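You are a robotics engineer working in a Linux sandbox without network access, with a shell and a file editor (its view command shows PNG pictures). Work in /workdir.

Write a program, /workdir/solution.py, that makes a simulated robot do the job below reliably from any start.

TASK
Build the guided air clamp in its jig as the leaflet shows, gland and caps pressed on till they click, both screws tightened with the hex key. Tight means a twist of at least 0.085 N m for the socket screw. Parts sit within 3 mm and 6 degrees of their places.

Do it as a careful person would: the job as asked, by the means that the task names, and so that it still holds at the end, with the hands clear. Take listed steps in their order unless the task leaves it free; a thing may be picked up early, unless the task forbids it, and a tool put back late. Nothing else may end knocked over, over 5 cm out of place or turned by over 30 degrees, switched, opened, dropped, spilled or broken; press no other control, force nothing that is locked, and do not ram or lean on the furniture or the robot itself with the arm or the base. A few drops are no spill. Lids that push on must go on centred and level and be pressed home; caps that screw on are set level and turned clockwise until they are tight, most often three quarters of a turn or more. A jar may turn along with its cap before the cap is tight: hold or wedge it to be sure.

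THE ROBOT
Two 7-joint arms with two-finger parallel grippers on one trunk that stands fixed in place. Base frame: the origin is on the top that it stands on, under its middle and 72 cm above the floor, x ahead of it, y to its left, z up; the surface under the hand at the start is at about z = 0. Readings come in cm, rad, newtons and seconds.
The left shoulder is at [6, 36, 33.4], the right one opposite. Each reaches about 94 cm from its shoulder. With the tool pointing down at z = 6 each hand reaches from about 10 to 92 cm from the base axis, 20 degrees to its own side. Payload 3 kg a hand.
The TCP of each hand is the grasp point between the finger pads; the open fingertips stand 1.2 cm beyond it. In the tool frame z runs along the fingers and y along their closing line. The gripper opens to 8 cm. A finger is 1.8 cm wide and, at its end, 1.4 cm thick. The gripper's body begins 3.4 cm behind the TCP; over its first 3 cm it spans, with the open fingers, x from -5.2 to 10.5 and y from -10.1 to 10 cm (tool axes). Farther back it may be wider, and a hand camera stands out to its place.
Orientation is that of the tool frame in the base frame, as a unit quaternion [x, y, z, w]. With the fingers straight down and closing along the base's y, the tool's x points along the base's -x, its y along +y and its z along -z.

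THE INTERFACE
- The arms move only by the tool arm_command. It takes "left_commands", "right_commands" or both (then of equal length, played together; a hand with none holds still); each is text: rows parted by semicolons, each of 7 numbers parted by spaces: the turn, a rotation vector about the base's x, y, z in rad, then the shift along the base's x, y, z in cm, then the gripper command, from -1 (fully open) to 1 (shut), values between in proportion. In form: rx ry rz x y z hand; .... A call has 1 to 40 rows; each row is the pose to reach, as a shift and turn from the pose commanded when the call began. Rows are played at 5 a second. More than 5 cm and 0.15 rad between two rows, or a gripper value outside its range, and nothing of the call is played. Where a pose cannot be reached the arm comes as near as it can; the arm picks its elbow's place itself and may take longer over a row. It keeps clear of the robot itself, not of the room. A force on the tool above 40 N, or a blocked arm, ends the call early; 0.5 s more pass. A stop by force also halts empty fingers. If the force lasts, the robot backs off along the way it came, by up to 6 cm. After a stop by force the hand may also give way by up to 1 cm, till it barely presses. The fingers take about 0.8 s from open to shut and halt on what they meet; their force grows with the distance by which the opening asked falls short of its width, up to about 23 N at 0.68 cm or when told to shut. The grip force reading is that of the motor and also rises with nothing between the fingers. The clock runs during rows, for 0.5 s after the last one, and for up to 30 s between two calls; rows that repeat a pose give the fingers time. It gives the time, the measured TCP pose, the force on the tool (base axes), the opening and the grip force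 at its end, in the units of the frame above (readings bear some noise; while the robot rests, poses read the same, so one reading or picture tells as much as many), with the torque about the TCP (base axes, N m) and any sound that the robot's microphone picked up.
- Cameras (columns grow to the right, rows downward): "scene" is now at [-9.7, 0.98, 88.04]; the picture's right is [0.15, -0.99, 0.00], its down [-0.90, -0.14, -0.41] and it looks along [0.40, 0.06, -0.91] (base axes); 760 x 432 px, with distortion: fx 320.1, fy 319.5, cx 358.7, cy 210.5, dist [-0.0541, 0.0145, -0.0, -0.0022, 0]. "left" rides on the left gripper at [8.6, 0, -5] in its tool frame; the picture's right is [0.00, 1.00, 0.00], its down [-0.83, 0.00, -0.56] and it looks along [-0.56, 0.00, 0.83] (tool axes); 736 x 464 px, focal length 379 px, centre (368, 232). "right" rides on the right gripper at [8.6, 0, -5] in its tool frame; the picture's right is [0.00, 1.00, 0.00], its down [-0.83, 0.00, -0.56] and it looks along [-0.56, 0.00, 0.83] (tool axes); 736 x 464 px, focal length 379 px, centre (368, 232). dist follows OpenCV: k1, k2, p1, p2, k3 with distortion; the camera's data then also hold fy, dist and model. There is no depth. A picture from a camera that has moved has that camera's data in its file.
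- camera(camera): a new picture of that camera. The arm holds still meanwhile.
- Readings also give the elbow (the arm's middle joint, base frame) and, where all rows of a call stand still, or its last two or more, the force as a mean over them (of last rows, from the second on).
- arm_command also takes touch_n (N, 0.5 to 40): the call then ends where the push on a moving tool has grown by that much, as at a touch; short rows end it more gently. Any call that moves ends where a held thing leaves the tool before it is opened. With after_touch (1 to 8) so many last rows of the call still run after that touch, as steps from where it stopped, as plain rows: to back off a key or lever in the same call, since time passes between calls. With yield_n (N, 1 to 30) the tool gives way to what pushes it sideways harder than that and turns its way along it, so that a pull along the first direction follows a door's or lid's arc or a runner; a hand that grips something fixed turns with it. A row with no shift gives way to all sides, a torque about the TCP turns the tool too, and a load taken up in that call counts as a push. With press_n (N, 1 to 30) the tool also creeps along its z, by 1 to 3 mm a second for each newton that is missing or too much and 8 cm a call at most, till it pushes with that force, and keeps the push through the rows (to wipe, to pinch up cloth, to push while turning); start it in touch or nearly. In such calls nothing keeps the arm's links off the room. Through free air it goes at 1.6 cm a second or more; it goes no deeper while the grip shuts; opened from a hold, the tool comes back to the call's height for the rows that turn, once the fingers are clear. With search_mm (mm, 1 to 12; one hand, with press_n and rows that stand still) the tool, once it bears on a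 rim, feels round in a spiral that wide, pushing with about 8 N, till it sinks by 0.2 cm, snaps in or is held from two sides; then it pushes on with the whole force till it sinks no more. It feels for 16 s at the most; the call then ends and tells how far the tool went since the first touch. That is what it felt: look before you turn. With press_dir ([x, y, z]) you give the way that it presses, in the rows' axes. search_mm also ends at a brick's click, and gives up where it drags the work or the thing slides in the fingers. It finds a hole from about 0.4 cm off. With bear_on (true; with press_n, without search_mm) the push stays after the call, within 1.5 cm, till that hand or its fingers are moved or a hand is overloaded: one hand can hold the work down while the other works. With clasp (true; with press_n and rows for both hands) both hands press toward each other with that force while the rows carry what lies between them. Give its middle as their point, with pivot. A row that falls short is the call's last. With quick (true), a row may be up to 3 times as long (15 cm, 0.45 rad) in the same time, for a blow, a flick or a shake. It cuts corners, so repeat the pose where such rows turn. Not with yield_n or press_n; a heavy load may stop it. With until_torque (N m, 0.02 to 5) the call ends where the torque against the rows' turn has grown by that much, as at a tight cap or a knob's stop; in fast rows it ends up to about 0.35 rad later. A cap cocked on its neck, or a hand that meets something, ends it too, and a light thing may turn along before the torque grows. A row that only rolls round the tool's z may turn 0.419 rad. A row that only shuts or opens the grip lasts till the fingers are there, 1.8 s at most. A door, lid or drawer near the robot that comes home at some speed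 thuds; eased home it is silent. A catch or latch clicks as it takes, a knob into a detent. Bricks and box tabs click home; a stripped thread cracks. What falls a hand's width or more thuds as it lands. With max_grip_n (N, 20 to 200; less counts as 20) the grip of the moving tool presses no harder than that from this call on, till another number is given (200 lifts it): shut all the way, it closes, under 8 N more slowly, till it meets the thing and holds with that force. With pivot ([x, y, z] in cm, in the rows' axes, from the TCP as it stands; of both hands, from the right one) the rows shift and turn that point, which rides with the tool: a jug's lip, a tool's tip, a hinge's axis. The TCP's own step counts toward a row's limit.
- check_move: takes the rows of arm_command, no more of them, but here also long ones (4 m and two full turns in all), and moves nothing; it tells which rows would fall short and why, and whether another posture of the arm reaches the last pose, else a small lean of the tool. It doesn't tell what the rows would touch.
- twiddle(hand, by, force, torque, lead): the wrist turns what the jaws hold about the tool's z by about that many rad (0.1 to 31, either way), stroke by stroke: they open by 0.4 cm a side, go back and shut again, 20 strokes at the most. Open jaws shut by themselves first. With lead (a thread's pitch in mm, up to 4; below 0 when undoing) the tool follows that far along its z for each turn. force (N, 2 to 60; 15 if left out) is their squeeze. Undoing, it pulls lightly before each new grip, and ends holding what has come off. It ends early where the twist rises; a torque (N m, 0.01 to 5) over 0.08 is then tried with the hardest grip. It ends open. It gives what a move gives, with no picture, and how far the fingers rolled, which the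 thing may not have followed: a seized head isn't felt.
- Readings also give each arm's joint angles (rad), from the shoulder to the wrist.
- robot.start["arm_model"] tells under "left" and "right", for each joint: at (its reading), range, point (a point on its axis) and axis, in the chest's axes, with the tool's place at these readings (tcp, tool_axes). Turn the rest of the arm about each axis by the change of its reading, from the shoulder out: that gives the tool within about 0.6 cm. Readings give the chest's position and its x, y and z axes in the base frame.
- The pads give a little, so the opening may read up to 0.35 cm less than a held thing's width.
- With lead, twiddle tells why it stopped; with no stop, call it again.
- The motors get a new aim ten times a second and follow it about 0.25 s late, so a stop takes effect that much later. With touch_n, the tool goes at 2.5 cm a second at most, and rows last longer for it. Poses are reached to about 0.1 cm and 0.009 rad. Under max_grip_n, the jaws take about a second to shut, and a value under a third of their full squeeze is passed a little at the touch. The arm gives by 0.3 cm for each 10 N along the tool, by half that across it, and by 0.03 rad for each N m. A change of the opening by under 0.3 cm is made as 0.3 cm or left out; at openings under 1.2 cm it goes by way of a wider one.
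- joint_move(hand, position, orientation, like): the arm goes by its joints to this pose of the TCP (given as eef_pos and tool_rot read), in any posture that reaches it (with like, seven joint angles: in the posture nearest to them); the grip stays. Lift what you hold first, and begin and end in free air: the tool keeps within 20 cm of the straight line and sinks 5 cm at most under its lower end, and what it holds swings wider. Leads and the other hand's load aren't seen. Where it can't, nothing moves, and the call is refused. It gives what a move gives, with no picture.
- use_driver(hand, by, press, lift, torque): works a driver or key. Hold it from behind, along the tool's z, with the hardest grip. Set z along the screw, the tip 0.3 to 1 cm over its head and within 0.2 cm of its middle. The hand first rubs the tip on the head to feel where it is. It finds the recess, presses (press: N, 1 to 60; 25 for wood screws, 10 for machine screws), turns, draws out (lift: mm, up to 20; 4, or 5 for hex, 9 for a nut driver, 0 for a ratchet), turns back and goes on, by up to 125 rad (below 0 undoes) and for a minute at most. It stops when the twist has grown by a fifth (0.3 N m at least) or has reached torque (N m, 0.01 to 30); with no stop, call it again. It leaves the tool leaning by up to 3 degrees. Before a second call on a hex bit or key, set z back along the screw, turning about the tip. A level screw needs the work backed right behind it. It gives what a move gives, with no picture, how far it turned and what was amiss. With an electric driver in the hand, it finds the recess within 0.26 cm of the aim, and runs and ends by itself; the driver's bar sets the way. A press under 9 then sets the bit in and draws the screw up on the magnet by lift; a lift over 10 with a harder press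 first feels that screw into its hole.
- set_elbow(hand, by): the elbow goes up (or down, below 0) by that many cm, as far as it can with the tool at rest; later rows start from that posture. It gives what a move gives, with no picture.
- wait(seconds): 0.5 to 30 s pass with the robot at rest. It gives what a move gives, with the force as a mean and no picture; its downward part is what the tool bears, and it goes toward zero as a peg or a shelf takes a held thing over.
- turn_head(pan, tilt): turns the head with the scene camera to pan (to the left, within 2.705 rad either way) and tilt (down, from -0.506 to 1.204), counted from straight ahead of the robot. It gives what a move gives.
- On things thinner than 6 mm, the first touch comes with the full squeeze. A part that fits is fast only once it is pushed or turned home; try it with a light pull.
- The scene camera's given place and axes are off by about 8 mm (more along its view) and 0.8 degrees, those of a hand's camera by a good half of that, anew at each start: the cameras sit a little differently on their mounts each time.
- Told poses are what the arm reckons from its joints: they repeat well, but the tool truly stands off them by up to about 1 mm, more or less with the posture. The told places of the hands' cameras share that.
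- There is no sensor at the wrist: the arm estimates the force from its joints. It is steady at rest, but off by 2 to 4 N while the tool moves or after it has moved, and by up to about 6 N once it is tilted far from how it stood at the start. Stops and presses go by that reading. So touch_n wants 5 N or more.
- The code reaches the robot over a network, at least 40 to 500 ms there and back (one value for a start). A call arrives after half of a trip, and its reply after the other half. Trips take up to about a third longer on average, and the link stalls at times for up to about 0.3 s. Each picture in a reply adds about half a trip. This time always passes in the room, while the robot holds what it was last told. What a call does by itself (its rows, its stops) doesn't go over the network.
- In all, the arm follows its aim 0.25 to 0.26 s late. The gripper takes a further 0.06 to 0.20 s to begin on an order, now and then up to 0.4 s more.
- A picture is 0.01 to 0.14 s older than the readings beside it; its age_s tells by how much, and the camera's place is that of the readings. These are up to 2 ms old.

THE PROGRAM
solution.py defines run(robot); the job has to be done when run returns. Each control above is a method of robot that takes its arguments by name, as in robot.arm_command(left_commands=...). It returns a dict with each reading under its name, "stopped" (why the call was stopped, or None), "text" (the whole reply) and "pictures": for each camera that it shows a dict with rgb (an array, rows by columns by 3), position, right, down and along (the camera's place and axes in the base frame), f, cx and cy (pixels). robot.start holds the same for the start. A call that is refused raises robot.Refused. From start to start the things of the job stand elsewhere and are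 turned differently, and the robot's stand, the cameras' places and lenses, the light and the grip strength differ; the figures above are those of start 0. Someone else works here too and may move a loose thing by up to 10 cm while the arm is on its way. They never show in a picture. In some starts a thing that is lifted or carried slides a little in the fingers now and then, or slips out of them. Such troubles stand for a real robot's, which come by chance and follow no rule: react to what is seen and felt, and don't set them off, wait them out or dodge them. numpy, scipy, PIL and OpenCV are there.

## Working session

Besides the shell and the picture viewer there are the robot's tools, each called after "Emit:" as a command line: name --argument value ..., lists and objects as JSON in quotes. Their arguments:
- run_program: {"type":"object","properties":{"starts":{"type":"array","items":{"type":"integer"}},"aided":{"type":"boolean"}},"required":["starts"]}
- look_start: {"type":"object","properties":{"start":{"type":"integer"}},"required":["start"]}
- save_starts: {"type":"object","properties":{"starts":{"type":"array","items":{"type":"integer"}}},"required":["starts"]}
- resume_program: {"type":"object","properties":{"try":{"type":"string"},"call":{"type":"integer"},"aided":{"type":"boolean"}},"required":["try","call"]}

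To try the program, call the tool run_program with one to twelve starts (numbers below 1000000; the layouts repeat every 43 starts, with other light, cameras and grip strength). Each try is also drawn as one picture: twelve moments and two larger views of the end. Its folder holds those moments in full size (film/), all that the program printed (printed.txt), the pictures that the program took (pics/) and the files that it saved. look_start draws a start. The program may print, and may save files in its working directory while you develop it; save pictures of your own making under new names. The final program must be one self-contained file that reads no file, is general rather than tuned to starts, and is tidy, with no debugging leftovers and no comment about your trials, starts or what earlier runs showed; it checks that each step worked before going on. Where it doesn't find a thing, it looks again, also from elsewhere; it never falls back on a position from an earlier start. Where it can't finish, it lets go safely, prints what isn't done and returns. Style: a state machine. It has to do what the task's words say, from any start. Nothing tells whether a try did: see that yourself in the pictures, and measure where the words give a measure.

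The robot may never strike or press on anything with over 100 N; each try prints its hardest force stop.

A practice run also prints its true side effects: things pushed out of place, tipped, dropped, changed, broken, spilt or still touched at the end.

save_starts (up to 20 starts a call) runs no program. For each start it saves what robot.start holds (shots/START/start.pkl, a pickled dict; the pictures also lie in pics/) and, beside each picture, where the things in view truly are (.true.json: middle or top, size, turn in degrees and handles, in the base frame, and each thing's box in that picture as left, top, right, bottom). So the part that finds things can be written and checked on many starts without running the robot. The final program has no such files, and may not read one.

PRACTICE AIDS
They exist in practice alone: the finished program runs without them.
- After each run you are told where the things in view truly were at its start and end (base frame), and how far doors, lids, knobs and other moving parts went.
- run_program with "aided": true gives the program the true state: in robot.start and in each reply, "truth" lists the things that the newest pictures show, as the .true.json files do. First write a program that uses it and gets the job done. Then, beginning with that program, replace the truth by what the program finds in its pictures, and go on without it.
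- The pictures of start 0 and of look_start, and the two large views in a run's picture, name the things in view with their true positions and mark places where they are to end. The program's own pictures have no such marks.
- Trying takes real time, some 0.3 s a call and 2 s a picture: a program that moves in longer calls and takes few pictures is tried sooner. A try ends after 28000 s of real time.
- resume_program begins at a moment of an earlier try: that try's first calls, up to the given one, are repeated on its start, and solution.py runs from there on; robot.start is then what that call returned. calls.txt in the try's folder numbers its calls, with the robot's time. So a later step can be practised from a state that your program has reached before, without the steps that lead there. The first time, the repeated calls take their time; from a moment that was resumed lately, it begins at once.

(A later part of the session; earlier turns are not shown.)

```bash
cd /workdir && cat src/a_geom.py src/d_parts.py src/e_kin.py src/h_arm.py
```

```text
"""Builds the guided air clamp in its jig.

The hand cameras survey the table: parts are found by colour and outline, then measured by fitting their edges.
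For each step of the leaflet a planner picks the arm and the grip, and the state machine in Job fetches the part,
measures it in the fingers, feels it into its seat and looks whether it is there. Lengths are in cm, angles in rad.
"""
import itertools

import cv2
import numpy as np
from scipy.spatial.transform import Rotation

UP = np.array([0.0, 0.0, 1.0])
SIDES = ("left", "right")


# ---------------------------------------------------------------- geometry

def turn(vector):
    """Rotation matrix of a rotation vector."""
    return Rotation.from_rotvec(vector).as_matrix()


def turn_vector(matrix):
    return Rotation.from_matrix(matrix).as_rotvec()


def frame(position=(0, 0, 0), rotation=None):
    """Homogeneous 4 x 4 pose."""
    pose = np.eye(4)
    pose[:3, 3] = position
    if rotation is not None:
        pose[:3, :3] = rotation
    return pose


def upright(x, y, z=0.0, yaw=0.0):
    return frame((x, y, z), turn(UP * yaw))


def inverse(pose):
    return frame(-pose[:3, :3].T @ pose[:3, 3], pose[:3, :3].T)


def apply(pose, points):
    return np.asarray(points, float) @ pose[:3, :3].T + pose[:3, 3]


def shifted(pose, shift):
    return frame(pose[:3, 3] + shift, pose[:3, :3])


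def raised(pose, height):
    return shifted(pose, UP * height)


def yaw_of(pose):
    return np.arctan2(pose[1, 0], pose[0, 0])


def wrap(angle, period=2 * np.pi):
    return (angle + period / 2) % period - period / 2


def unit(vectors):
    return vectors / np.maximum(np.linalg.norm(vectors, axis=-1, keepdims=True), 1e-9)


def apart(point, other):
    """Distance between two points as seen from above."""
    return np.hypot(point[0] - other[0], point[1] - other[1])


def tool_axes(yaw, tilt):
    """Tool pointing down with a level closing line; a positive tilt lifts the camera's side."""
    return turn(UP * yaw) @ turn([0, tilt, 0]) @ np.diag([-1.0, 1.0, -1.0])



# ------------------------------------------------------------------- parts
# Sizes are in cm. A part's frame has its origin under its middle and x along its length.

CAMERA = frame((8.62, 0, -5.01), turn(turn_vector([[0, -0.8269, -0.5624], [1, 0, 0], [0, -0.5624, 0.8269]])))


def holes(places, y, diameter, z):
    return [circle(x, y, diameter, z) for x in places]


def rack(length, width, height, places, bore):
    feet = [box(side * (length / 2 + 1), 0, 2, 2.36, 0, 0.4) for side in (-1, 1)]
    return Shape([box(0, 0, length, width, 0, height)] + feet, holes(places, 0, bore, height))


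SHAPES = {
    "jig": Shape([disc(i * 5.91, j * 4, 0.97, 1.97, 2.35) for i in (-1, 1) for j in (-1, 1)],
                 rectangle(0, 0, 13.93, 10.33, 1.97) + rectangle(0, -0.3, 9.01, 6.79, 1.97),
                 [box(i * 5.75, 0, 2.45, 10.35, 0, 1.97) for i in (-1, 1)]
                 + [box(0, 4.14, 13.95, 2.07, 0, 1.97), box(0, -4.44, 13.95, 1.47, 0, 1.97),
                    box(0, 0, 13.95, 10.35, 0, 0.8)]),
    "body": Shape([box(0, 1.3, 8.8, 4, 0, 6), box(0, -2, 8.8, 2.6, 0, 2.1)]
                  + [disc(x, -2, 0.57, 2.1, 2.95) for x in (-1.2, 1.2)],
                  holes([0], 1.3, 2.48, 6) + holes([-3, 3], 1.3, 1.58, 6) + holes([-3, 3], -2, 0.68, 2.1)),
    "piston": Shape([disc(0, 0, 2.42, 0, 1.3), disc(0, 0, 1, 1.3, 8.2), disc(0, 0, 0.68, 8.2, 10.4)]),
    "ring": Shape([disc(0, 0, 2.3, 0, 0.95)], holes([0], 0, 1.1, 0.95)),
    "gland": Shape([disc(0, 0, 3.3, 0.9, 1.8), disc(0, 0, 2.4, 0, 0.9)], holes([0], 0, 1.16, 1.8)),
    "bush": Shape([disc(0, 0, 2.13, 1.6, 2.5), disc(0, 0, 1.48, 0, 1.6)], holes([0], 0, 1.2, 2.5)),
    "rod": Shape([disc(0, 0, 1, 0, 8.2), disc(0, 0, 0.68, 8.2, 10.4)]),
    "plate": Shape([box(0, 0, 8.8, 3, 0, 1.2)], holes([-3, 0, 3], 0, 0.82, 1.2)),
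    "cap": Shape([disc(0, 0, 1.8, 0, 1.27)], holes([0], 0, 1.44, 1.5) + holes([0], 0, 0.75, 0),
                 [disc(0, 0, 1.4, 1.27, 1.5)]),
    "seal": Shape([box(0, 0, 7.97, 2.36, 0, 0.66)], holes([-3, -1.2, 1.2, 3], 0, 0.7, 0.66)),
    "block": Shape([box(0, 0, 8, 2.4, 0, 1.8)] + [disc(x, 0, 1.25, 1.8, 3) for x in (-1.1, 1.1)],
                   holes([-3, 3], 0, 0.7, 1.8)),
    "screw": Shape([disc(0, 0, 1, 3.2, 3.8), disc(0, 0, 0.58, 0, 3.2)]),
    "key": Shape([box(0, 0, 6.14, 1.74, 12.13, 14.07), disc(0, 0, 0.55, 0, 10.55)], holes([0], 0, 1, 10.55),
                 [disc(0, 0, 1, 10.55, 12.13)],
                 [solid_corners(box(0, 0, 6.14, 1.74, 12.13, 14.07)),
                  np.vstack([circle(0, 0, 1.5, 12.13)[0], circle(0, 0, 1, 10.55)[0]]),
                  solid_corners(disc(0, 0, 0.55, 0, 10.55))], rounding=0.45),
    "rod rack": rack(9.58, 3.18, 2.98, [-3, 3], 1.2),
    "bush rack": rack(8.38, 3.18, 2.3, [-2.6, 2.6], 1.69),
    "screw rack": rack(7.18, 2.78, 2.18, [-2.2, 2.2], 0.6),
    "key holder": rack(3.58, 3.18, 4.98, [0], 0.6),
    "clamp": Shape([], [], [box(0, 1.3, 9.4, 4.6, 0, 12), box(0, -2, 9.4, 3.2, 0, 6)]),
    "leaflet": Shape([], [], [box(0, 0, 42.5, 19.7 - 19 * step / 20, 0, 26.6 * (step + 1) / 20) for step in range(20)],
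                     [np.vstack([solid_corners(box(0, 0, 42, 19.2, 0, 0)), solid_corners(box(0, 0, 42, 1, 0, 26.5))])]),
    "mast": Shape([], [], [disc(0, 0, 12, 0, 6), box(1, 0, 14.4, 9, 0, 12), box(-5, 0, 13, 8, 0, 90)],
                  [solid_corners(solid)
                   for solid in (disc(0, 0, 11, 0, 6), box(0, 0, 13.4, 7, 4, 12), box(-5, 0, 13, 8, 0, 90))]),
    "arm base": Shape([], [], [disc(0, 0, 20.4, 0, 45), box(-6.5, 0, 14, 19.5, 0, 2.5)],
                      [solid_corners(solid) for solid in (disc(0, 0, 14.6, 0, 40), box(-6.5, 0, 14, 19.5, 0, 2))]),
}
SOCKET = 0.4  # height of the holes' floors in the racks
ROUNDS = ("piston", "ring", "gland", "bush", "rod", "cap", "screw")

# How a part can come to rest: its roll about its own x, in degrees. The steadiest way to lie comes last.
ROLLS = {"body": (0, 180, -90, 90), "piston": (0, 95.5), "ring": (0, 90), "gland": (0, 180, 63, 90),
         "bush": (0, 180, 90, 78.5), "rod": (0, 90), "plate": (0, 90), "cap": (0, 180, 90), "seal": (0, 90),
         "block": (0, 180, 90), "screw": (0, 180, 86.3), "key": (180, 90)}

# -------------------------------------------------------------- kinematics

class Chain:
    """Forward and inverse kinematics of one arm, for many postures at once."""

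    def __init__(self, model, chest):
        self.zero = np.array(model["at"], float)
        self.low, self.high = np.array(model["range"], float).T
        self.low[3] = 0.5  # short of the stretched elbow
        self.high[3] += 0.06  # the arm gains that much on the folded elbow by swinging it out
        self.points = apply(chest, model["point"])
        self.axes = unit(np.array(model["axis"], float) @ chest[:3, :3].T)
        self.tool = chest @ frame(model["tcp"], np.array(model["tool_axes"], float).T)
        self.base = self.points[0]
        self.mirror = np.sign(self.axes[0, 2])

    def forward(self, joints):
        """Tool poses (n, 4, 4), points on the joints (n, 7, 3) and their axes (n, 7, 3)."""
        joints = np.atleast_2d(joints)
        pose = np.tile(np.eye(4), (len(joints), 1, 1))
        points, axes = [], []
        for point, axis, angle in zip(self.points, self.axes, (joints - self.zero).T):
            points.append(pose[:, :3, :3] @ point + pose[:, :3, 3])
            axes.append(pose[:, :3, :3] @ axis)
            step = np.tile(np.eye(4), (len(joints), 1, 1))
            step[:, :3, :3] = turn(angle[:, None] * axis)
            step[:, :3, 3] = point - step[:, :3, :3] @ point
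            pose = pose @ step
        return pose @ self.tool, np.stack(points, 1), np.stack(axes, 1)

    def seed(self, poses):
        """Elbow-up postures that point toward the poses."""
        wrist = poses[:, :3, 3] - 20.7 * poses[:, :3, 2] - self.base
        bearing = np.arctan2(wrist[:, 1], wrist[:, 0])
        joints = np.tile([0.0, 0.2, 0.0, 2.3, 0.0, 0.9, 0.0], (len(poses), 1))
        joints[:, 0] = self.mirror * bearing
        yaw = np.arctan2(-poses[:, 0, 1], poses[:, 1, 1])
        middle = (self.low[6] + self.high[6]) / 2
        joints[:, 6] = middle + wrap(self.mirror * (bearing - yaw) - middle)
        return np.clip(joints, self.low + 0.1, self.high - 0.1)

    def solve(self, poses, start=None, rounds=45):
        """Postures for the poses and their margin to the joints' ends (negative: not reached)."""
        poses = np.asarray(poses)
        joints = self.seed(poses) if start is None else np.array(np.broadcast_to(start, (len(poses), 7)))
        for left in range(rounds, -1, -1):
            tool, points, axes = self.forward(joints)
            error = np.c_[(poses[:, :3, 3] - tool[:, :3, 3]) / 30,
                          turn_vector(poses[:, :3, :3] @ tool[:, :3, :3].transpose(0, 2, 1))]
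            if left == 0:
                break
            jacobian = np.concatenate([np.cross(axes, tool[:, None, :3, 3] - points) / 30, axes], 2)
            forward = jacobian.transpose(0, 2, 1)
            back = jacobian @ np.linalg.inv(forward @ jacobian + 2e-3 * np.eye(6))
            wish = np.maximum(self.low + 0.35 - joints, 0) - np.maximum(joints - self.high + 0.35, 0)
            wish[:, 2] -= 0.25 * joints[:, 2]
            wish *= 0.6 * (left > 5)
            step = wish + (back @ (error - (forward @ wish[..., None])[..., 0])[..., None])[..., 0]
            step /= np.maximum(1, np.abs(step).max(1, keepdims=True) / 0.35)
            joints = np.clip(joints + step, self.low, self.high)
        margin = np.minimum(joints - self.low, self.high - joints).min(1)
        return joints, np.where(np.linalg.norm(error, axis=1) < 0.004, margin, -1.0)



# ------------------------------------------------------------------ motion

class Trouble(Exception):
    """A step cannot go on as planned."""


class Dropped(Trouble):
    """The part has left the fingers."""


def between(start, goal, shares):
    spin = turn_vector(goal[:3, :3] @ start[:3, :3].T)
    return [frame(start[:3, 3] + share * (goal[:3, 3] - start[:3, 3]), turn(share * spin) @ start[:3, :3])
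            for share in shares]


class Arm:
    def __init__(self, robot, side):
        self.robot, self.side = robot, side
        self.sign = 1 if side == "left" else -1
        start = robot.start
        self.chain = Chain(start["arm_model"][side], frame(start["chest position"], np.array(start["chest axes"]).T))
        self.mount = np.eye(4)  # how the camera truly sits, from where it is told to be
        self.width = 8.0
        self.held, self.in_hand = None, None
        self.shunned, self.sounds = [], []
        self.read(start)

    def read(self, reply):
        self.pose = frame(reply[self.side + "_eef_pos"], Rotation.from_quat(reply[self.side + "_tool_rot"]).as_matrix())
        self.joints = np.array(reply[self.side + "_joint angles"])
        self.opening = reply[self.side + "_gripper_width"]
        self.twist = reply[self.side + "_ft_torque"][2]
        self.stopped = reply["stopped"] or ""
        self.sounds.append(str(reply.get("heard", "")))
        if self.held and ("left the tool" in self.stopped or self.opening < 0.25):
            raise Dropped("the %s slipped out" % self.held.kind)

    @property
    def load(self):
        """Pose of the held part."""
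        return self.pose @ self.in_hand

    @property
    def free_turn(self):
        """How far the wrist can still turn anticlockwise, seen from above."""
        chain = self.chain
        return (self.joints[6] - chain.low[6] if chain.mirror > 0 else chain.high[6] - self.joints[6]) - 0.2

    def holding_at(self, pose):
        """The tool pose that puts the held part at a pose."""
        return pose @ inverse(self.in_hand)

    def shuns(self, pose):
        """Whether the pose is like one that the arm has failed at."""
        return any(np.linalg.norm(pose[:3, 3] - other[:3, 3]) < 2.5 and np.trace(pose[:3, :3] @ other[:3, :3].T) > 2.95
                   for other in self.shunned)

    def rows(self, poses):
        grip = 1 - self.width / 4
        rows = [np.r_[turn_vector(pose[:3, :3] @ self.pose[:3, :3].T), pose[:3, 3] - self.pose[:3, 3], grip]
                for pose in poses]
        return {self.side + "_commands": ";".join(" ".join("%.4f" % value for value in row) for row in rows)}

    def reaches(self, goal):
        reply = self.robot.check_move(**self.rows(between(self.pose, goal, (0.3, 0.6, 0.8, 1))))
        return "would fall short" not in reply["text"]

    def play(self, poses, **options):
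        """Moves through the poses; tells whether nothing stopped the move."""
        self.read(self.robot.arm_command(**self.rows(poses), **options))
        return not self.stopped

    def move(self, goal, step=3.0, **options):
        """A straight move that starts and ends gently."""
        spin = np.linalg.norm(turn_vector(goal[:3, :3] @ self.pose[:3, :3].T))
        length = np.linalg.norm(goal[:3, 3] - self.pose[:3, 3])
        count = int(np.clip(np.ceil(1.5 * max(length / step, spin / 0.12)), 1, 39))
        shares = np.arange(1, count + 1) / count
        return self.play(between(self.pose, goal, shares ** 2 * (3 - 2 * shares)) + [goal], **options)

    def feel(self, goal, touch=6.0, step=0.12):
        """A slow straight move that ends at a touch."""
        count = int(np.clip(np.ceil(np.linalg.norm(goal[:3, 3] - self.pose[:3, 3]) / step), 1, 40))
        return self.play(between(self.pose, goal, np.arange(1, count + 1) / count), touch_n=touch)

    def press(self, force, rows=10, **options):
        self.play([self.pose] * rows, press_n=force, press_dir=[0, 0, -1], **options)

    def rise(self, height):
        return self.move(raised(self.pose, height))

    def grip(self, width):
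        self.width = float(np.clip(width, 0, 8))
        self.play([self.pose] * 3)

    def swing(self, pose, joints):
        self.read(self.robot.joint_move(hand=self.side, position=pose[:3, 3].tolist(), like=joints.tolist(),
                                        orientation=Rotation.from_matrix(pose[:3, :3]).as_quat().tolist()))
        if self.stopped:
            raise Trouble("the %s arm was stopped on its way" % self.side)

    def glide(self, pose, joints):
        """Follows the straight line in joint space, in pieces that are nearly straight for the tool too."""
        for pieces in (1, 2, 3, 4):
            path = np.linspace(self.joints, joints, 8 * pieces + 1)
            tools = self.chain.forward(path)[0]
            tracks = [tools[8 * k:8 * k + 9, :3, 3] for k in range(pieces)]
            if all(np.linalg.norm(track - np.linspace(track[0], track[-1], 9), axis=1).max() < 16
                   and track[:, 2].min() > track[::8, 2].min() - 4 for track in tracks):
                break
        for k in range(8, 8 * pieces, 8):
            self.swing(tools[k], path[k])
        self.swing(pose, joints)

    def look(self):
        return View(self.robot.camera(camera=self.side)["pictures"][self.side], self.mount, self.opening, self.side)
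```

```bash
cd /workdir && cat src/f_room.py src/g_plan.py
```

```text
# --------------------------------------------------------- room and grasps

class Thing:
    def __init__(self, kind, pose):
        self.kind, self.pose, self.shape = kind, pose, SHAPES[kind]
        self.fitted = False

    @property
    def middle(self):
        return apply(self.pose, UP * self.shape.height / 2)

    @property
    def standing(self):
        return self.pose[2, 2] > 0.97

    @property
    def plumb(self):
        """Whether it stands, be it on its head."""
        return abs(self.pose[2, 2]) > 0.97

    @property
    def on_edge(self):
        return self.kind in ("seal", "plate") and abs(self.pose[2, 2]) < 0.3

    def distance(self, points):
        """Distance of points from the thing; the space under an upright thing counts as part of it."""
        local = apply(inverse(self.pose), points)
        result = np.full(len(points), np.inf)
        for is_round, centre, half in self.shape.solids:
            gaps = np.abs(local - centre) - half
            if self.standing:
                gaps[:, 2] = local[:, 2] - centre[2] - half[2]
            if is_round:
                gaps = np.c_[np.hypot(*(local - centre)[:, :2].T) - half[0], gaps[:, 2]]
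            result = np.minimum(result, np.linalg.norm(np.maximum(gaps, 0), axis=1) + np.minimum(gaps.max(1), 0))
        return result


def resting(kind, roll):
    """The pose of a part that lies on the table, rolled by so many degrees."""
    shape, rotation = SHAPES[kind], turn([np.radians(roll), 0, 0])
    return frame(UP * (0.29 * shape.rounding * (roll > 0) - (np.vstack(shape.corners) @ rotation[2]).min()), rotation)


def floor_at(point, things):
    """Height of what lies under a point."""
    tops = [0.0]
    for thing in (thing for thing in things if thing.standing and thing.shape.height < 12):
        x, y, _ = apply(inverse(thing.pose), point)
        tops += [thing.pose[2, 3] + centre[2] + half[2] for _, centre, half in thing.shape.solids
                 if abs(x - centre[0]) < half[0] and abs(y - centre[1]) < half[1]]
    return max(tops)


def clearance(balls, things, reach=1.0):
    """Least gap, up to reach, between each set of balls (n, m, 4) and the things."""
    flat = balls.reshape(-1, 4)
    gaps = np.full(len(flat), float(reach))
    low, high = flat[:, :3] - flat[:, 3:] - reach, flat[:, :3] + flat[:, 3:] + reach
    for thing in things:
        corners = apply(thing.pose, np.vstack(thing.shape.corners))
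        (left, front, _), (right, back, top) = corners.min(0), corners.max(0)
        near = np.flatnonzero(low[:, 2] < top)
        near = near[(low[near, 0] < right) & (high[near, 0] > left) & (low[near, 1] < back) & (high[near, 1] > front)]
        if len(near):
            gaps[near] = np.minimum(gaps[near], thing.distance(flat[near, :3]) - flat[near, 3])
    return gaps.reshape(balls.shape[:2]).min(1, initial=reach)


def cover(solids, spacing, radius):
    """Balls (x, y, z, radius) on the surfaces of the solids' boxes."""
    points = []
    for _, centre, half in solids:
        grid = np.stack(np.meshgrid(*[np.linspace(-1, 1, int(np.ceil(2 * size / spacing)) + 1) for size in half]), -1)
        points.append(centre + half * grid[np.abs(grid).max(-1) == 1])
    points = np.vstack(points)
    return np.c_[points, np.full(len(points), radius)]


def carried(poses, balls):
    """Balls that ride with each of the poses."""
    centres = balls[:, :3] @ poses[:, :3, :3].transpose(0, 2, 1) + poses[:, None, :3, 3]
    return np.concatenate([centres, np.broadcast_to(balls[:, 3:], centres.shape[:2] + (1,))], 2)


HAND = np.vstack([cover([box(0, 0, 4, 20.4, -8, -3.4), box(-4, 0, 2.4, 3.2, -7.9, -4.5)], 1.2, 0.45),
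                  carried(CAMERA[None], cover([box(0, 0, 2.6, 2.6, -2.9, -0.3)], 0.9, 0.25))[0],
                  [(0, y, -9.5, 3.2) for y in np.linspace(-8, 8, 7)],
                  np.linspace((3, 0, -8.7, 0.85), (8, 0, -7.15, 0.85), 7)])
SIGHT = np.linspace((1.2, 0, 0, 0.3), (*CAMERA[:3, 3], 0.3), 8)  # the line from the grasp to the camera


def link_balls(chain, joints):
    """Balls round the wrist and the forearm in each posture."""
    tools, points, axes = chain.forward(joints)
    wrist = carried(tools, np.array([(0, 0, -15, 6), (0, -4, -13, 5), (0, 0, -21, 7)]))
    elbow, bend, across = points[:, 3], points[:, 5], axes[:, 5]
    centres = [bend, bend + 6 * across, bend - 6 * across] + [bend + (elbow - bend) * k for k in (0.25, 0.5, 0.75)]
    radii = np.broadcast_to(np.array([7.5, 7, 7, 10.5, 10, 9])[:, None], (len(tools), 6, 1))
    return np.concatenate([wrist, np.concatenate([np.stack(centres, 1), radii], 2)], 1)


class Site:
    """Two opposite faces to hold a part by: their distance, the heights and the length that they span,
    and the fingertips' height on the standing part. The faces lie across the given axis of the part; for its top
    and bottom, foot and top count along y."""

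    def __init__(self, width, foot, top, tip, length=0.0, y=0.0, axis=1, shifts=(0, -0.4, 0.4),
                 tilts=range(-20, 61, 10), spare=False, cost=0.0):
        self.width, self.foot, self.top, self.tip, self.length, self.y = width, foot, top, tip, length, y
        self.axis, self.shifts, self.tilts, self.spare, self.cost = axis, shifts, tilts, spare, cost
        along = np.linspace(-length / 2, length / 2, 1 + int(length / 0.3))
        self.points = np.array([((0, y + u, v), (u, y, v), (u, v, tip))[axis] for u in along
                                for v in np.arange(foot + 0.025, top, 0.05)])


SITES = {
    "body": [Site(4, 3.2, 6, 3.7, 8.8, y=1.3, shifts=(0, -1.2, 1.2))],
    "piston": [Site(1, 1.3, 8.2, 6.4), Site(2.42, 0, 1.3, 0.15, spare=True)],
    "ring": [Site(2.3, 0, 0.95, 0.28)],
    "gland": [Site(3.3, 0.9, 1.8, 1.02), Site(2.4, 0, 0.9, 0.1, spare=True)],
    "bush": [Site(2.13, 1.6, 2.5, 1.72), Site(1.48, 0, 1.6, 0.1, spare=True)],
    "rod": [Site(1, 0, 8.2, 6.5)],
    "plate": [Site(3, 0, 1.2, 0.15, 8.8, shifts=(0, -1.5, 1.5)), Site(1.2, -1.5, 1.5, 0.6, 8.8, axis=2, spare=True)],
    "cap": [Site(1.8, 0, 1.27, 0.18)],
    "seal": [Site(7.97, 0, 0.66, 0.08, 2.36, axis=0, shifts=(0.25,), tilts=range(20, 46, 5)),
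             Site(2.36, 0, 0.66, 0.1, 7.97, spare=True), Site(0.66, -1.18, 1.18, 0.33, 7.97, axis=2, spare=True)],
    "block": [Site(3.45, 1.8, 3, 1.92, axis=0), Site(2.4, 0, 1.8, 0.4, 8, spare=True)],
    "screw": [Site(1, 3.2, 3.8, 2.75)],
    "key": [Site(1.92, 12.3, 14.05, 12.25, 6.3, shifts=(0,), tilts=(0,)),
            Site(6.32, 12.15, 14.05, 12.25, 1.9, axis=0, shifts=(0,), tilts=(0,), cost=4),
            Site(0.55, 7.9, 10.4, 8, axis=0, spare=True, cost=4)],
}
FOLDS = {"body": 1, "plate": 2, "seal": 2, "block": 2, "key": 2}
ROBOT = ("mast", "arm base")
ROUND = 24
HOVER = 18.0


class Grip:
    """The tool's pose in a part's frame."""

    def __init__(self, width, tool, cost, opening, spare):
        self.width, self.tool, self.cost, self.spare = width, tool, cost, spare
        self.opening = min(8.0, opening)
        self.fingers = cover(finger_solids(self.opening), 0.5, 0.05)


def spun(pose, angle):
    return pose @ upright(0, 0, 0, angle)


def grips_on(thing, floor, spare=False):
    """Grips with a level closing line on the part as it lies. Spare ones are only good for moving it: they may be
    far from its middle or askew. Fingers that are no wider than the part do not come off it on the bare table."""
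    pose, grips = thing.pose, []
    for site in SITES[thing.kind]:
        closing = pose[:3, site.axis]
        if abs(closing[2]) > 0.3 or site.spare and not spare or site.width > 7 and (spare or not thing.standing):
            continue
        spots, tilts, tips = [(shift, 0) for shift in site.shifts], site.tilts, [pose[2, 3] + site.tip]
        middle = apply(pose, (0, site.y, max((site.foot + site.top) / 2, site.tip + 0.6 * (site.top > 8))))
        if spare or not thing.standing:
            spots, tilts = [(0.35 * k, 0) for k in range(-3, 4)], range(-50, 71, 10 - 5 * spare)
            tips.append(tips[0] + 0.25)
        if spare and site.length > 3:
            spots = [(shift, 0) for shift in np.linspace(-1, 1, 9) * (site.length / 2 - 0.1)]
            spots += [(0, skew) for skew in (-0.8, -0.45, 0.45, 0.8) if site.top < 2]
        if not thing.standing:
            tips = {max(floor + 0.1, middle[2] - depth) for depth in (0.9, 0.5, 0.1)[:2 + spare]}
        bearing = np.arctan2(-closing[0], closing[1])
        yaws = (bearing, bearing + np.pi)[:1 + (thing.kind == "body" or not thing.plumb)]
        for yaw, tilt, (shift, skew), tip in itertools.product(yaws, np.radians(tilts), spots, tips):
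            height = tip + 1.2 * np.cos(tilt) + 0.9 * abs(np.sin(tilt))
            tool = frame((middle[0] + shift * np.cos(yaw), middle[1] + shift * np.sin(yaw), height),
                         tool_axes(yaw + skew, tilt))
            span = site.width / np.cos(skew) + 3 * abs(np.tan(skew))
            points = apply(inverse(tool) @ pose, site.points)
            points = points[(np.abs(points[:, 0]) < 0.88) & (np.abs(points[:, 2] - 0.28) < 0.92)]
            held = np.linalg.norm(np.ptp(points, axis=0)) + 0.05 if len(points) else 0
            shut = carried(tool[None], cover(finger_solids(span + 0.3), 0.5, 0.05))
            if held > (0.33 if spare else 0.42) and clearance(shut, [thing])[0] > 0:
                cost = site.cost + 1.2 * abs(shift) + 10 * abs(skew) + abs(tilt - 0.4)
                cost += 3 * max(0, 0.7 - held) + 2 * (tip - min(tips))
                grips += [Grip(site.width, inverse(pose) @ tool, cost + extra, span + play, spare)
                          for play, extra in ((0.9, 0), (0.45, 1))[:1 + spare]]
    return grips


class Stance:
    """One way for an arm to have a part, at a given pose of the part, in a grip."""

    def __init__(self, arm, grip, part, above, cost, cramped):
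        self.arm, self.grip, self.part, self.above, self.cost, self.cramped = arm, grip, part, above, cost, cramped
        self.tool = part @ grip.tool
        self.hover = hover_over(self.tool, grip)


def hover_over(tool, grip):
    """The tool raised till the hand and the part are clear of everything but the leaflet."""
    return raised(tool, max(6.0, HOVER + max(2.5, grip.tool[2, 3]) - tool[2, 3]))


def stances(arms, kind, parts, grips, others):
    """All ways, sorted by cost, to reach straight down to a part at one of the poses.

    The robot keeps clear of itself, so a way that may come too near it only costs more."""
    free, parts = [], np.array(parts)
    body = [thing for thing in others if thing.kind in ROBOT]
    things = [thing for thing in others if thing.kind not in ROBOT]
    for grip in grips:
        tools = parts @ grip.tool
        over_table = (apply(tools[0], HAND[:, :3])[:, 2] - HAND[:, 3]).min() + 0.2 * grip.spare
        if tools[0, 2, 2] > -0.3 or over_table < 0 or apply(tools[0], grip.fingers[:, :3])[:, 2].min() < 0.03:
            continue
        hand, fingers = carried(tools, HAND), carried(tools, grip.fingers)
        gaps = np.minimum(clearance(hand, things), min(over_table, clearance(hand[:1], [Thing(kind, parts[0])])[0]))
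        gaps[clearance(fingers, things, 0.1) <= 0] = 0
        good = gaps > 0
        if good.any():
            gaps = np.minimum(gaps[good], clearance(fingers[good] + (0, 0, 0.5, 0), things))
            nears = 3 * np.minimum(clearance(hand[good], body), clearance(fingers[good], body) + 0.5)
            free += [(grip, part, gap, near) for part, gap, near in zip(parts[good], gaps, nears) if near > -3]
    found = []
    for arm in arms if free else ():
        tools = np.array([part @ grip.tool for grip, part, _, _ in free])
        joints, margins = arm.chain.solve(tools)
        good = [i for i in np.flatnonzero(margins > 0.03) if not arm.shuns(tools[i])]
        if not good:
            continue
        midway, middle = arm.chain.solve([raised(tools[i], 8) for i in good], joints[good], 12)
        above, upper = arm.chain.solve([hover_over(tools[i], free[i][0]) for i in good], midway, 12)
        margins = np.min([margins[good], middle, upper], 0)
        links, raised_links = link_balls(arm.chain, joints[good]), link_balls(arm.chain, above)
        shoulder = np.linalg.norm(raised_links[..., :3] - arm.chain.base * (1, -1, 1), axis=2) - raised_links[..., 3]
        own = np.min([clearance(links[:, :6], body, 3.0), clearance(links, body[:1], 3.0), shoulder.min(1) - 11.5], 0)
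        blind = clearance(carried(tools[good], SIGHT), things) < 0
        spaces = clearance(links, things, 3.0)
        for i, posture, margin, space, near, hid in zip(good, above, margins, spaces, own, blind):
            grip, part, gap, near = *free[i][:3], min(near, free[i][3])
            if margin >= 0 and gap > 0 and space > 0 and near > -3:
                cost = 3 * max(0, 1 - gap / 0.6) ** 2 + 3 * max(0, 1 - margin / 0.5) ** 2
                cost += (1 - space / 3) ** 2 + 2 * (1 - near / 3) ** 2 + 1.5 * hid
                cramped = margin < 0.08 or near < 0
                found.append(Stance(arm, grip, part, posture, cost + 4 * cramped, cramped))
    return sorted(found, key=lambda stance: stance.cost)


class Plan:
    """A pick and a place with the same arm and grip; seated tells a place in the work from one on the table."""

    def __init__(self, thing, pick, place, seated):
        self.thing, self.pick, self.place, self.seated = thing, pick, place, seated
        self.arm, self.grip = pick.arm, pick.grip
        self.cramped = pick.cramped or place.cramped
        self.cost = pick.cost + place.cost + pick.grip.cost + 0.15 * np.abs(pick.above - place.above).max()


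def ways_to_put(kind, sideways):
    """Poses of a part put down over the origin, standing or on its side, on the table or let go just above it."""
    poses = [frame(UP * height) for height in (0, 0.35, 0.7) if kind != "key"]
    for roll in (roll for roll in ROLLS[kind][::-1] if sideways and 0 < roll < 180):
        rest = resting(kind, roll)
        rest = shifted(rest, Thing(kind, rest).middle * (-1, -1, 0))
        poses += [raised(spun(rest, angle + np.pi / 2 * (kind in ROUNDS)), height)
                  for height in (0, 0.7) for angle in (0, np.pi)]
    return poses


class Planner:
    def __init__(self, room):
        self.arms, self.things, self.table, self.others = room.arms, room.things, room.table, room.others

    def loose(self, *left_out):
        return [thing for thing in self.others(*left_out) if thing.kind in SITES and not thing.fitted]

    def picks(self, thing, spare=False, others=None):
        others = others or self.others(thing)
        if thing.kind in ROUNDS and not thing.standing:
            thing.pose = spun(thing.pose, np.arctan2(thing.pose[2, 1], thing.pose[2, 0]))
        floor = 0 if thing.standing else floor_at(thing.middle, others)
        folds = FOLDS.get(thing.kind, ROUND if thing.standing else 8) if thing.plumb else 1
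        parts = [spun(thing.pose, 2 * np.pi * k / folds) for k in range(folds)]
        return stances(self.arms, thing.kind, parts, grips_on(thing, floor, spare), others)

    def pair(self, thing, picks, parts, seated):
        """The cheapest plan from one of the picks to one of the part's poses."""
        groups = {}
        grips = list({pick.grip: None for pick in sorted(picks, key=lambda pick: pick.cost + pick.grip.cost)})
        for first in range(0, len(grips), 30):
            arms = [arm for arm in self.arms if any(pick.arm is arm for pick in picks)]
            for place in stances(arms, thing.kind, parts, grips[first:first + 30], self.others(thing)):
                groups.setdefault((place.arm, place.grip), []).append(place)
            plans = [Plan(thing, pick, place, seated) for pick in picks
                     for place in groups.get((pick.arm, pick.grip), [])[:8]]
            if plans:
                return min(plans, key=lambda plan: plan.cost)
        return None

    def direct(self, thing, seat):
        folds = FOLDS.get(thing.kind, ROUND)
        plays = (0, -0.35, 0.35) if thing.kind == "key" and not thing.standing else (0,)
        parts = [spun(seat, 2 * np.pi * k / folds + play) for k in range(folds) for play in plays]
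        return self.pair(thing, self.picks(thing), parts, True)

    def free_spots(self, thing, size, arm):
        """A few places on the table with room all round, well apart, the near ones first."""
        spots = np.array([(x, y, 0.0) for x in range(16, 60, 2) for y in range(-70, 71, 2)])
        outline = self.table[:, :2].astype(np.float32)
        spots = spots[[cv2.pointPolygonTest(outline, tuple(spot[:2]), True) > 9 for spot in spots]]
        others = self.others(thing)
        low = clearance(np.c_[spots, np.full(len(spots), size)][:, None], others, 4)
        high = clearance(np.c_[spots + UP * 12, np.full(len(spots), 5)][:, None], others, 7)
        reach = np.linalg.norm(spots[:, :2] - arm.chain.base[:2], axis=1)
        costs = 0.03 * np.linalg.norm(spots - thing.pose[:3, 3], axis=1) + 0.08 * np.maximum(np.abs(reach - 40) - 10, 0)
        chosen = []
        for i in np.argsort(costs - low - 0.5 * high):
            if len(chosen) < 3 and low[i] > 1 and all(np.linalg.norm(spots[i] - other) > 10 for other in chosen):
                chosen.append(spots[i])
        return chosen

    @staticmethod
    def supposing(thing, pose, question):
        """The answer to a question if the thing were at a pose."""
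        true, thing.pose = thing.pose, pose
        answer = question()
        thing.pose = true
        return answer

    def aside(self, thing, useful=lambda plan: True, sideways=True):
        """A plan that puts the part on a free spot, in a way that proves useful with the part there."""
        picks = self.picks(thing, spare=True)
        for rest, arm in itertools.product(ways_to_put(thing.kind, sideways), {pick.arm: None for pick in picks}):
            lying = rest[2, 2] < 0.9
            for x, y, _ in self.free_spots(thing, max(thing.shape.radius, lying * thing.shape.height / 2), arm):
                parts = [upright(x, y, 0, yaw) @ rest for yaw in np.arange(12) * np.pi / 6]
                for _ in range(4 if lying or thing.kind not in ROUNDS else 1):
                    plan = self.pair(thing, [pick for pick in picks if pick.arm is arm], parts, False)
                    if not plan:
                        break
                    if self.supposing(thing, plan.place.part, lambda: useful(plan)):
                        return plan
                    parts = [part for part in parts if np.abs(part - plan.place.part)[:3, :3].max() > 0.6]
                    if not parts:
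                        break
        return None

    def drag(self, thing):
        """A plan that draws a part into the open with the shut fingertips on its top."""
        others, corners = self.others(thing), apply(thing.pose, np.vstack(thing.shape.corners))
        top = corners[corners[:, 2] > corners[:, 2].max() - 0.1].mean(0) + UP * 0.1
        grips = [Grip(0, inverse(thing.pose) @ frame(top, tool_axes(yaw, tilt)) @ frame((x, 0, -1.2)),
                      abs(x) + abs(tilt), 0, True)
                 for yaw in np.arange(24) * np.pi / 12
                 for tilt, x in ((0, 0), (0, 0.6), (0, -0.6), (-0.3, -0.8), (0.3, 0.8), (0.6, 0.8), (0.9, 0.8))]
        ways = [turn(UP * k * np.pi / 4)[:, 0] for k in range(8)]
        if thing.kind in ROUNDS and not thing.plumb:
            ways = [unit(thing.pose[:3, 2] * (1, 1, 0)) * sign for sign in (-1, 1)]  # any other way it would roll
        tracks = [np.array([shifted(thing.pose, way * length) for length in (1, 3, 5, 7)]) for way in ways]
        tracks.sort(key=lambda track: -clearance(carried(track, cover(thing.shape.solids, 0.8, 0.3)), others, 5).sum())
        picks = stances(self.arms, thing.kind, [thing.pose], grips, others)
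        for track in tracks[:4]:
            free = [pick for pick in picks
                    if clearance(carried(track @ pick.grip.tool, pick.grip.fingers), others).min() > 0]
            plan = self.pair(thing, free, track[-1:], False)
            if plan:
                return plan
        return None

    def way(self, wanted, seat):
        """A plan that seats one of the wanted parts or, where that is safer, first puts it down elsewhere."""
        def leads_on(plan):
            if plan.thing.on_edge:
                return True
            onward = plan.cost < limit and self.direct(plan.thing, seat)
            if onward:
                return plan.cost + onward.cost < limit and not (choosy and onward.cramped)
            return not (best or choosy or plan.thing.standing) and self.aside(plan.thing, sideways=False)

        plans = [self.direct(thing, seat) for thing in wanted]
        best = min(filter(None, plans), key=lambda plan: plan.cost, default=None)
        if best and not best.cramped:
            return best
        limit = best.cost - 1 if best else np.inf
        for choosy, thing in itertools.product((True,) if best else (True, False), wanted):
            if thing.kind != "key" or not thing.standing:
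                plan = self.aside(thing, leads_on, sideways=not (best or thing.standing and thing.kind not in ROUNDS))
                if plan:
                    return plan
        return best

    def clearing(self, clamp):
        """A plan that moves a part away before the growing clamp shuts it in, if there is such a part."""
        def free(thing):
            return any(not pick.cramped for pick in self.picks(thing, True, self.others(*self.loose()) + [clamp]))

        for thing in self.loose():
            if thing.kind not in ("body", "rod", "key") and apart(thing.middle, clamp.middle) < 14 and not free(thing):
                plan = self.aside(thing, lambda plan: not plan.cramped and free(plan.thing), sideways=False)
                if plan:
                    return plan
        return None

    def toward(self, wanted, seat):
        """The next plan on the way to seating one of the wanted parts; it may move a part that is in the way."""
        loose = self.loose(*wanted)
        space = carried(seat[None], cover(wanted[0].shape.solids, 0.8, 0.3))
        for thing in loose:
            if clearance(space, [thing])[0] < 0:
                return self.aside(thing)
        plan = self.way(wanted, seat)
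        for other in loose:
            near = min(apart(other.middle, pose[:3, 3]) for pose in [seat] + [thing.pose for thing in wanted])
            if not plan and near < 15 and other.kind not in ("rod", "key") \
                    and self.supposing(other, frame((0, 0, -50)), lambda: self.way(wanted, seat)):
                plan = self.aside(other, lambda _: self.way(wanted, seat), sideways=False)
        steady = [thing for thing in wanted if not thing.standing or thing.middle[2] < 3]
        return plan or next(filter(None, map(self.drag, steady)), None)
```

```bash
cd /workdir && cat src/j_room.py; cat x_keydrop2.py 2>/dev/null || cat src/x_keydrop2.py; cat mk.py
```

```text
# ---------------------------------------------------------------- the room

KIT = {"key": 1, "rod rack": 1, "bush rack": 1, "screw rack": 1, "key holder": 1, "body": 1, "block": 1, "plate": 1,
       "seal": 1, "gland": 1, "piston": 1, "ring": 1, "cap": 3, "bush": 2, "screw": 2}


def camera_at(eye, yaw, tilt):
    axes = tool_axes(yaw, tilt)
    return frame(np.asarray(eye) - axes @ CAMERA[:3, 3], axes)


def fit_edges(views, kind, pose, reaches=(8, 6, 4, 3, 2, 1.5), shift=0.4, lift=0.03, lean=None):
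    """The pose at which a thing's edges fit the views, and the share of them that was found."""
    shape, standing = SHAPES[kind], abs(pose[2, 2]) > 0.97
    lean = lean or (1e-5 if standing else 0.004 if kind == "key" else 0.03)
    spread = [shift, shift, lift, lean, lean, 1e-5 if standing and kind in ROUNDS else 0.06]
    middle = UP * shape.height / 2
    values, share, _ = align(lambda change: [(view, shape, nudge(pose, change, middle), view.pose) for view in views],
                             spread, reaches)
    return nudge(pose, values, middle), share


def calibrate(views, jig):
    """How a hand camera sits, where the jig is and how well that fits, from views of the jig from several sides."""
    def unpack(values):
        return frame(guess + values[:3], turn(values[3:6])), nudge(jig, np.r_[values[6:9], 0, 0, values[9]])

    def scene(values):
        mount, pose = unpack(values)
        return [(view, SHAPES["jig"], pose, view.told @ mount) for view in views]

    fits = []
    for guess in np.vstack([np.zeros(3), 0.6 * np.eye(3)[::-1], -0.6 * np.eye(3)[::-1]]):
        values, share, _ = align(scene, [0.5] * 3 + [0.01] * 3 + [0.4, 0.4, 0.05, 0.015],
                                 (16, 12, 8, 6, 4, 3, 2, 2, 1.5, 1.5))
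        fits.append((*unpack(values), share))
        if share > 0.78:
            break
    return max(fits, key=lambda fit: fit[2])


class Room:
    """What is known of the table and the things on it, and how the arms get about and look round."""

    def __init__(self, robot):
        self.robot = robot
        self.arms = [Arm(robot, side) for side in SIDES]
        self.active = self.arms[0]
        self.things = [Thing("mast", np.eye(4))]
        self.things += [Thing("arm base", upright(*arm.chain.base[:2])) for arm in self.arms]
        self.table = None

    def all(self, kind):
        return [thing for thing in self.things if thing.kind == kind]

    def others(self, *left_out):
        return [thing for thing in self.things if thing not in left_out]

    def add(self, kind, pose):
        self.things.append(Thing(kind, pose))
        return self.things[-1]

    # Getting about

    def gaps(self, arm, joints):
        """Room round the arm and its load in each posture."""
        balls = [HAND[::5], [(0, y, -0.8, 2.2) for y in np.linspace(-1, 1, 3) * (arm.opening / 2 + 0.5)]]
        if arm.held:
            balls.append(carried(arm.in_hand[None], cover(arm.held.shape.solids, 2, 0.3))[0])
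        hand = carried(arm.chain.forward(joints)[0], np.vstack(balls))
        balls = np.concatenate([hand, link_balls(arm.chain, joints)], 1)
        obstacles = [thing for thing in self.others(arm.held) if thing.kind not in ROBOT]
        return np.min([clearance(balls, obstacles, 3), (balls[..., 2] - balls[..., 3]).min(1),
                       clearance(hand, self.things[:3]) + 2], 0)

    def roomy(self, arm, stops):
        """Whether the way through the postures keeps well off all things, except where it starts and ends."""
        path = np.vstack([np.linspace(start, end, 2 + int(np.abs(end - start).max() / 0.02))
                          for start, end in zip(stops, stops[1:])])
        gaps, track = self.gaps(arm, path), arm.chain.forward(path)[0][:, :3, 3]
        needs = [gaps[end] - 0.2 + 0.15 * np.linalg.norm(track - track[end], axis=1) for end in (0, -1)]
        return (gaps > np.minimum(np.minimum(*needs), 2.7)).all()

    def go(self, arm, pose, joints):
        """Takes the lowest way with room to a pose; a way that the robot refuses is left for the next one."""
        middle = frame((36, 20 * arm.sign, 42), tool_axes(0, 0))
        for lift, detour in ((0, False), (10, False), (20, False), (20, True)):
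            ends = [raised(end, np.clip(42 - end[2, 3], 0, lift)) for end in (arm.pose, pose)]
            postures = list(arm.chain.solve(ends, np.array([arm.joints, joints]), 20)[0])
            if detour:
                ends.insert(1, middle)
                postures.insert(1, arm.chain.solve([middle])[0][0])
            stops = [arm.joints] + postures + [joints]
            if not detour and not self.roomy(arm, stops):
                continue
            try:
                if ends[0][2, 3] > arm.pose[2, 3] + 1:
                    arm.move(ends[0], 4)
                for end, posture in zip(ends[1:], postures[1:]):
                    arm.glide(end, posture)
                if ends[-1][2, 3] > pose[2, 3] + 0.01:
                    arm.glide(pose, joints)
                return True
            except self.robot.Refused:
                continue
        return False

    def park(self, arm):
        pose = frame((-26, 76 * arm.sign, 46), tool_axes(2.25 * arm.sign, 0))
        if np.linalg.norm(arm.pose[:3, 3] - pose[:3, 3]) > 3 and not self.go(arm, pose, arm.chain.solve([pose])[0][0]):
            raise Trouble("the %s arm cannot get out of the way" % arm.side)

    def travel(self, arm, pose, joints):
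        for other in self.arms:
            if other is not arm:
                self.park(other)
        self.active = arm
        return self.go(arm, pose, joints)

    # Looking round

    def look_from(self, arms, poses, costs=0.0):
        """A view from the best of the tool poses that an arm can take, or None."""
        options = []
        for arm in arms if len(poses) else ():
            joints, margins = arm.chain.solve(poses)
            balls = np.concatenate([carried(np.array(poses), HAND[::5]), link_balls(arm.chain, joints)], 1)
            good = (margins > 0.15) & (self.gaps(arm, joints) > 1.5) & (clearance(balls, self.things[:3]) > 0)
            good &= balls[..., 0].min(1) > 6
            effort = costs + 0.6 * np.abs(joints - arm.joints).max(1) + 3 * (arm is not self.active)
            options += [(effort[i], arm, poses[i], joints[i]) for i in np.flatnonzero(good)]
        for _, arm, pose, joints in sorted(options, key=lambda option: option[0])[:9:3]:
            if self.travel(arm, pose, joints):
                if arm.width < 8:
                    arm.grip(8)
                return arm.look()
        return None

    def look_at(self, point, aside=(0, 0), height=26.0):
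        """A view of a point from about so high and so far aside of it, or None."""
        wish = np.r_[point[:2] + aside, height]
        shifts = [np.zeros(3)] + [turn(UP * k * np.pi / 3) @ (reach, 0, 0) for reach in (6, 13) for k in range(6)]
        poses, costs = [], []
        for shift, lift, yaw, tilt in itertools.product(shifts, (0, 9), np.arange(8) * np.pi / 4, (0.1, 0.4, 0.75)):
            pose = camera_at(wish + shift + UP * lift, yaw, tilt)
            x, y, z = apply(inverse(pose @ CAMERA), point)
            if abs(x) < 0.55 * z and -0.33 * z < y < 0.12 * z:
                poses.append(pose)
                costs.append(0.3 * (np.linalg.norm(shift) + lift))
        return self.look_from(sorted(self.arms, key=lambda arm: arm is not self.active), poses, np.array(costs))

    def screen(self, view, *left_out):
        """Tells the view what may hide a thing."""
        view.screens = [(thing.shape.solids, thing.pose) for thing in self.others(*left_out) if thing.shape.height < 15
                        and apart(thing.pose[:3, 3], left_out[0].pose[:3, 3]) < 14]
        return view

    def finder(self, kind, views, *left_out):
        return Finder(kind, views, self.others(*left_out), self.table)

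    def overview(self, height):
        views = []
        for arm in self.arms:
            for x, y, yaw, tilt in ((44, 14, 0, 30), (44, 50, 0, 30), (24, 54, 40, 38), (18, 12, -40, 30)):
                pose = camera_at((x, y * arm.sign, height), np.radians(yaw * arm.sign), np.radians(tilt))
                if self.travel(arm, pose, arm.chain.solve([pose])[0][0]):
                    views.append(arm.look())
        return views

    def views_of_jig(self, arm, jig):
        bearing = np.arctan2(*(jig.middle - arm.chain.base)[1::-1])
        views = []
        for yaw, tilt, x, y in ((0, 35, 0, 7), (0, 5, 0, -6), (60, 35, -3, -7), (-70, 30, 3, 6),
                                (-150, 35, 0, -5), (-150, 5, 0, 6)):
            poses, costs = [], []
            for more, height in itertools.product((0, -20, 20, -45, 45, -80, 80), (19, 25)):
                heading = bearing + np.radians(yaw * arm.sign + more)
                camera = frame(UP * height, tool_axes(heading, np.radians(tilt))) @ CAMERA
                aim = jig.middle + turn(UP * heading) @ (x, y, 0)
                eye = aim + camera[:3, 2] * (camera[2, 3] - aim[2]) / camera[2, 2]
                poses.append(camera_at(eye, heading, np.radians(tilt)))
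                costs.append(abs(more) / 10 + (height - 19) / 2)
            views.append(self.look_from([arm], poses, np.array(costs)))
        return [view for view in views if view]

    def matches(self, finder, point, reach=np.inf):
        """Matches for a thing that may lie any way on the table or on a thing near a point, or stand in a rack."""
        if finder.kind not in ROLLS:
            return distinct(finder.search(near=point, reach=reach))
        near = [thing for thing in self.things if thing.standing and thing.shape.height < 10
                and apart(thing.middle, point) < thing.shape.radius + 20]
        tops = {round(thing.pose[2, 3] + centre[2] + half[2], 1) for thing in near
                for _, centre, half in thing.shape.solids if half[0] > 1.1}
        held = [(finder.score(pose), pose) for pose in in_holes(finder.kind, self.things)
                if apart(pose[:3, 3], point) < reach]
        return distinct(finder.search(ROLLS[finder.kind], sorted(tops | {0.0}), point, reach) + held)

    def examine(self, kind, point):
        """The pose of a thing near a point, from three close views; None if it is not there."""
        bearing = np.arctan2(*((36, 0) - point[:2])[::-1])
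        views = [self.look_at(point, turn(UP * (bearing + angle))[:2, 0] * 9) for angle in (-2, 0, 2)]
        views = [view for view in views if view]
        return self.identify(kind, views, point) if views else None

    def identify(self, kind, views, point):
        finder = self.finder(kind, views)
        matches = [match for match in self.matches(finder, point, 12) if match[0] > 0.25][:10]
        leans = [None] * len(matches)
        if kind in ROLLS:
            matches += [finder.climb(pose, 0.5, range(6)) for _, pose in matches[:3]]
            leans += [0.06] * 3
        results = []
        for (score, pose), lean in zip(matches, leans):
            for view in views:
                self.screen(view, Thing(kind, pose))
            pose, share = fit_edges(views, kind, pose, (5, 4, 3, 2, 1.5), 0.2, 0.2 if lean else 0.03, lean)
            score = finder.score(pose)
            lowest = apply(pose, np.vstack(SHAPES[kind].corners))[:, 2].min()
            if min(score, share) > 0.38 and score + share > 0.95 and lowest > -0.2:
                results.append((score + share - 0.12 * bool(lean), pose))
        return max(results, key=lambda result: result[0])[1] if results else None

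    def seek(self, kind, near, views=(), looks=24):
        """Looks for a thing, first near a point and then wherever the table has been seen least."""
        outline = self.table[:, :2].astype(np.float32)
        spots = np.array([(x, y, 0.0) for x in range(-2, 72, 4) for y in range(-90, 91, 4)
                          if cv2.pointPolygonTest(outline, (x, y), False) > 0])
        spots = spots[clearance(np.c_[spots, np.zeros(len(spots))][:, None], self.things) > -1.5]
        seen, checked, views = np.linalg.norm(spots - near, axis=1) / 40, [], list(views)
        for _ in range(looks):
            if not views:
                target = spots[seen.argmin()]
                seen[np.linalg.norm(spots - target, axis=1) < 7] += 1
                views = [view for view in [self.look_at(target, height=34)] if view]
            for view in views:
                pixels = view.project(spots)
                shown = np.flatnonzero(view.inside(pixels, 30))
                columns, rows = pixels[shown].astype(int).T
                seen[shown[unexplained(view, self.things, self.table)[rows, columns] != UNSEEN]] += 0.7
            for score, pose in self.matches(self.finder(kind, views), near)[:4]:
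                point = Thing(kind, pose).middle
                if score > 0.33 and all(apart(point, other) > 4 for other in checked):
                    checked.append(point)
                    pose = self.examine(kind, point)
                    if pose is not None:
                        return self.add(kind, pose)
            views = []
        return None

    def take_stock(self, views):
        """Enters the things that the views show clearly; returns the kinds that are left."""
        missing = [kind for kind, count in KIT.items() for _ in range(count - len(self.all(kind)))]
        for least in (0.75, 0.62, 0.55):
            for kind in list(missing):
                matches = self.finder(kind, views).search(levels=(SOCKET,) if kind == "key" else (0.0,))
                if not matches or matches[0][0] < least:
                    continue
                score, pose = matches[0]
                rivals = [other for other in set(missing) if other != kind and PAINTS[other][0] == PAINTS[kind][0]]
                if all(match[0] < score for other in rivals if other != "key"
                       for match in self.finder(other, views).search(near=pose[:3, 3], reach=3)):
                    missing.remove(kind)
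                    self.settle(self.add(kind, pose), views)
        return missing

    def settle(self, thing, views):
        """Fits a thing's edges in the views that show most of it; the body's outline does not tell its front."""
        def shown(view):
            distance = np.linalg.norm(view.pose[:3, 3] - thing.middle)
            return trace(self.screen(view, thing), thing.shape, thing.pose)[2].sum() / distance ** 0.5

        views = sorted(views, key=shown)[-3:]
        starts = [thing.pose]
        if thing.kind == "body":
            finder = self.finder("body", views, thing)
            starts += [finder.climb(spun(thing.pose, k * np.pi / 2), 0.7, (0, 1, 5))[1] for k in (1, 2, 3)]
        fits = [fit_edges(views, thing.kind, start, (5, 4, 3, 2), 0.25) for start in starts]
        pose, share = max(fits, key=lambda fit: fit[1])
        if share > 0.5 or thing.kind == "body":
            thing.pose = pose

    def gone(self, view, things):
        """The loose things in whose place the view shows the bare table."""
        result = []
        for thing in things:
            if not (thing.kind == "rod" and thing.standing) and view.inside(view.project(thing.middle), 20):
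                hulls = painted(thing.kind, thing.pose)
                labels = colours(view)[fill(view.size, outlines(view, hulls, thing.pose))]
                if np.count_nonzero(labels == TABLE) > 0.7 * labels.size:
                    result.append(thing)
        return result
RNG=np.random.default_rng(int(time.time()*1000)%100000)
_survey=Job.survey
def survey(job):
    n=_survey(job); job.steps=[leaflet_steps()[-1] for _ in range(3)]; return n
survey.__name__='survey'; Job.survey=survey
_lift=Job.lift
def lift(job):
    arm=job.arm; thing=arm.held
    if thing.kind=='key' and thing.standing and not hasattr(job.step,'dropped'):
        job.step.dropped=True; full=job.plan.pick.hover[2,3]-arm.pose[2,3]
        arm.rise(full); d=(job.room.all('jig')[0].middle+np.r_[RNG.uniform(-14,0),RNG.uniform(-12,12),0]-arm.load[:3,3])*(1,1,0)*RNG.uniform(.3,1); arm.move(shifted(arm.pose,d)); arm.rise(-RNG.uniform(0,8))
        log('PRINT DROP',thing.kind,arm.load[:3,3])
        arm.held=None; arm.grip(min(8,arm.opening+1.2)); arm.grip(arm.width); arm.held=thing
        raise Dropped('test')
    return _lift(job)
lift.__name__='lift'; Job.lift=lift
_insert=Job.insert
def insert(job):
    arm=job.arm
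    if job.key_crosswise and job.misses==0:
        a=RNG.choice([-0.13,0,0.13]); log('   FAKE swivel',a)
        arm.in_hand=nudge(arm.in_hand,np.r_[0,0,0,0,a,0],(0,0,13.1))
    return _insert(job)
insert.__name__='insert'; Job.insert=insert
_choose2=Job.choose
def choose2(job):
    if job.steps and job.step.tries>5: raise SystemExit
    return _choose2(job)
choose2.__name__='choose'; Job.choose=choose2
import sys,pickle,base64
PARTS=('a_geom','b_shape','c_view','d_parts','e_kin','f_room','g_plan','h_arm','i_find','j_room','k_job')
src=''.join(open(f'/workdir/src/{f}.py').read() for f in PARTS)
args=sys.argv[1:]
if 'final' not in args:
    src+=open('/workdir/src/x_dev.py').read()
    for a in args:
        if a.endswith('.pkl'): src+='\nSTATE=pickle.loads(base64.b64decode(%r))\n'%base64.b64encode(open(a,'rb').read()).decode()
        elif a.endswith('.py'): src+=open(a).read()
open('/workdir/solution.py','w').write(src); compile(src,'s','exec')
```

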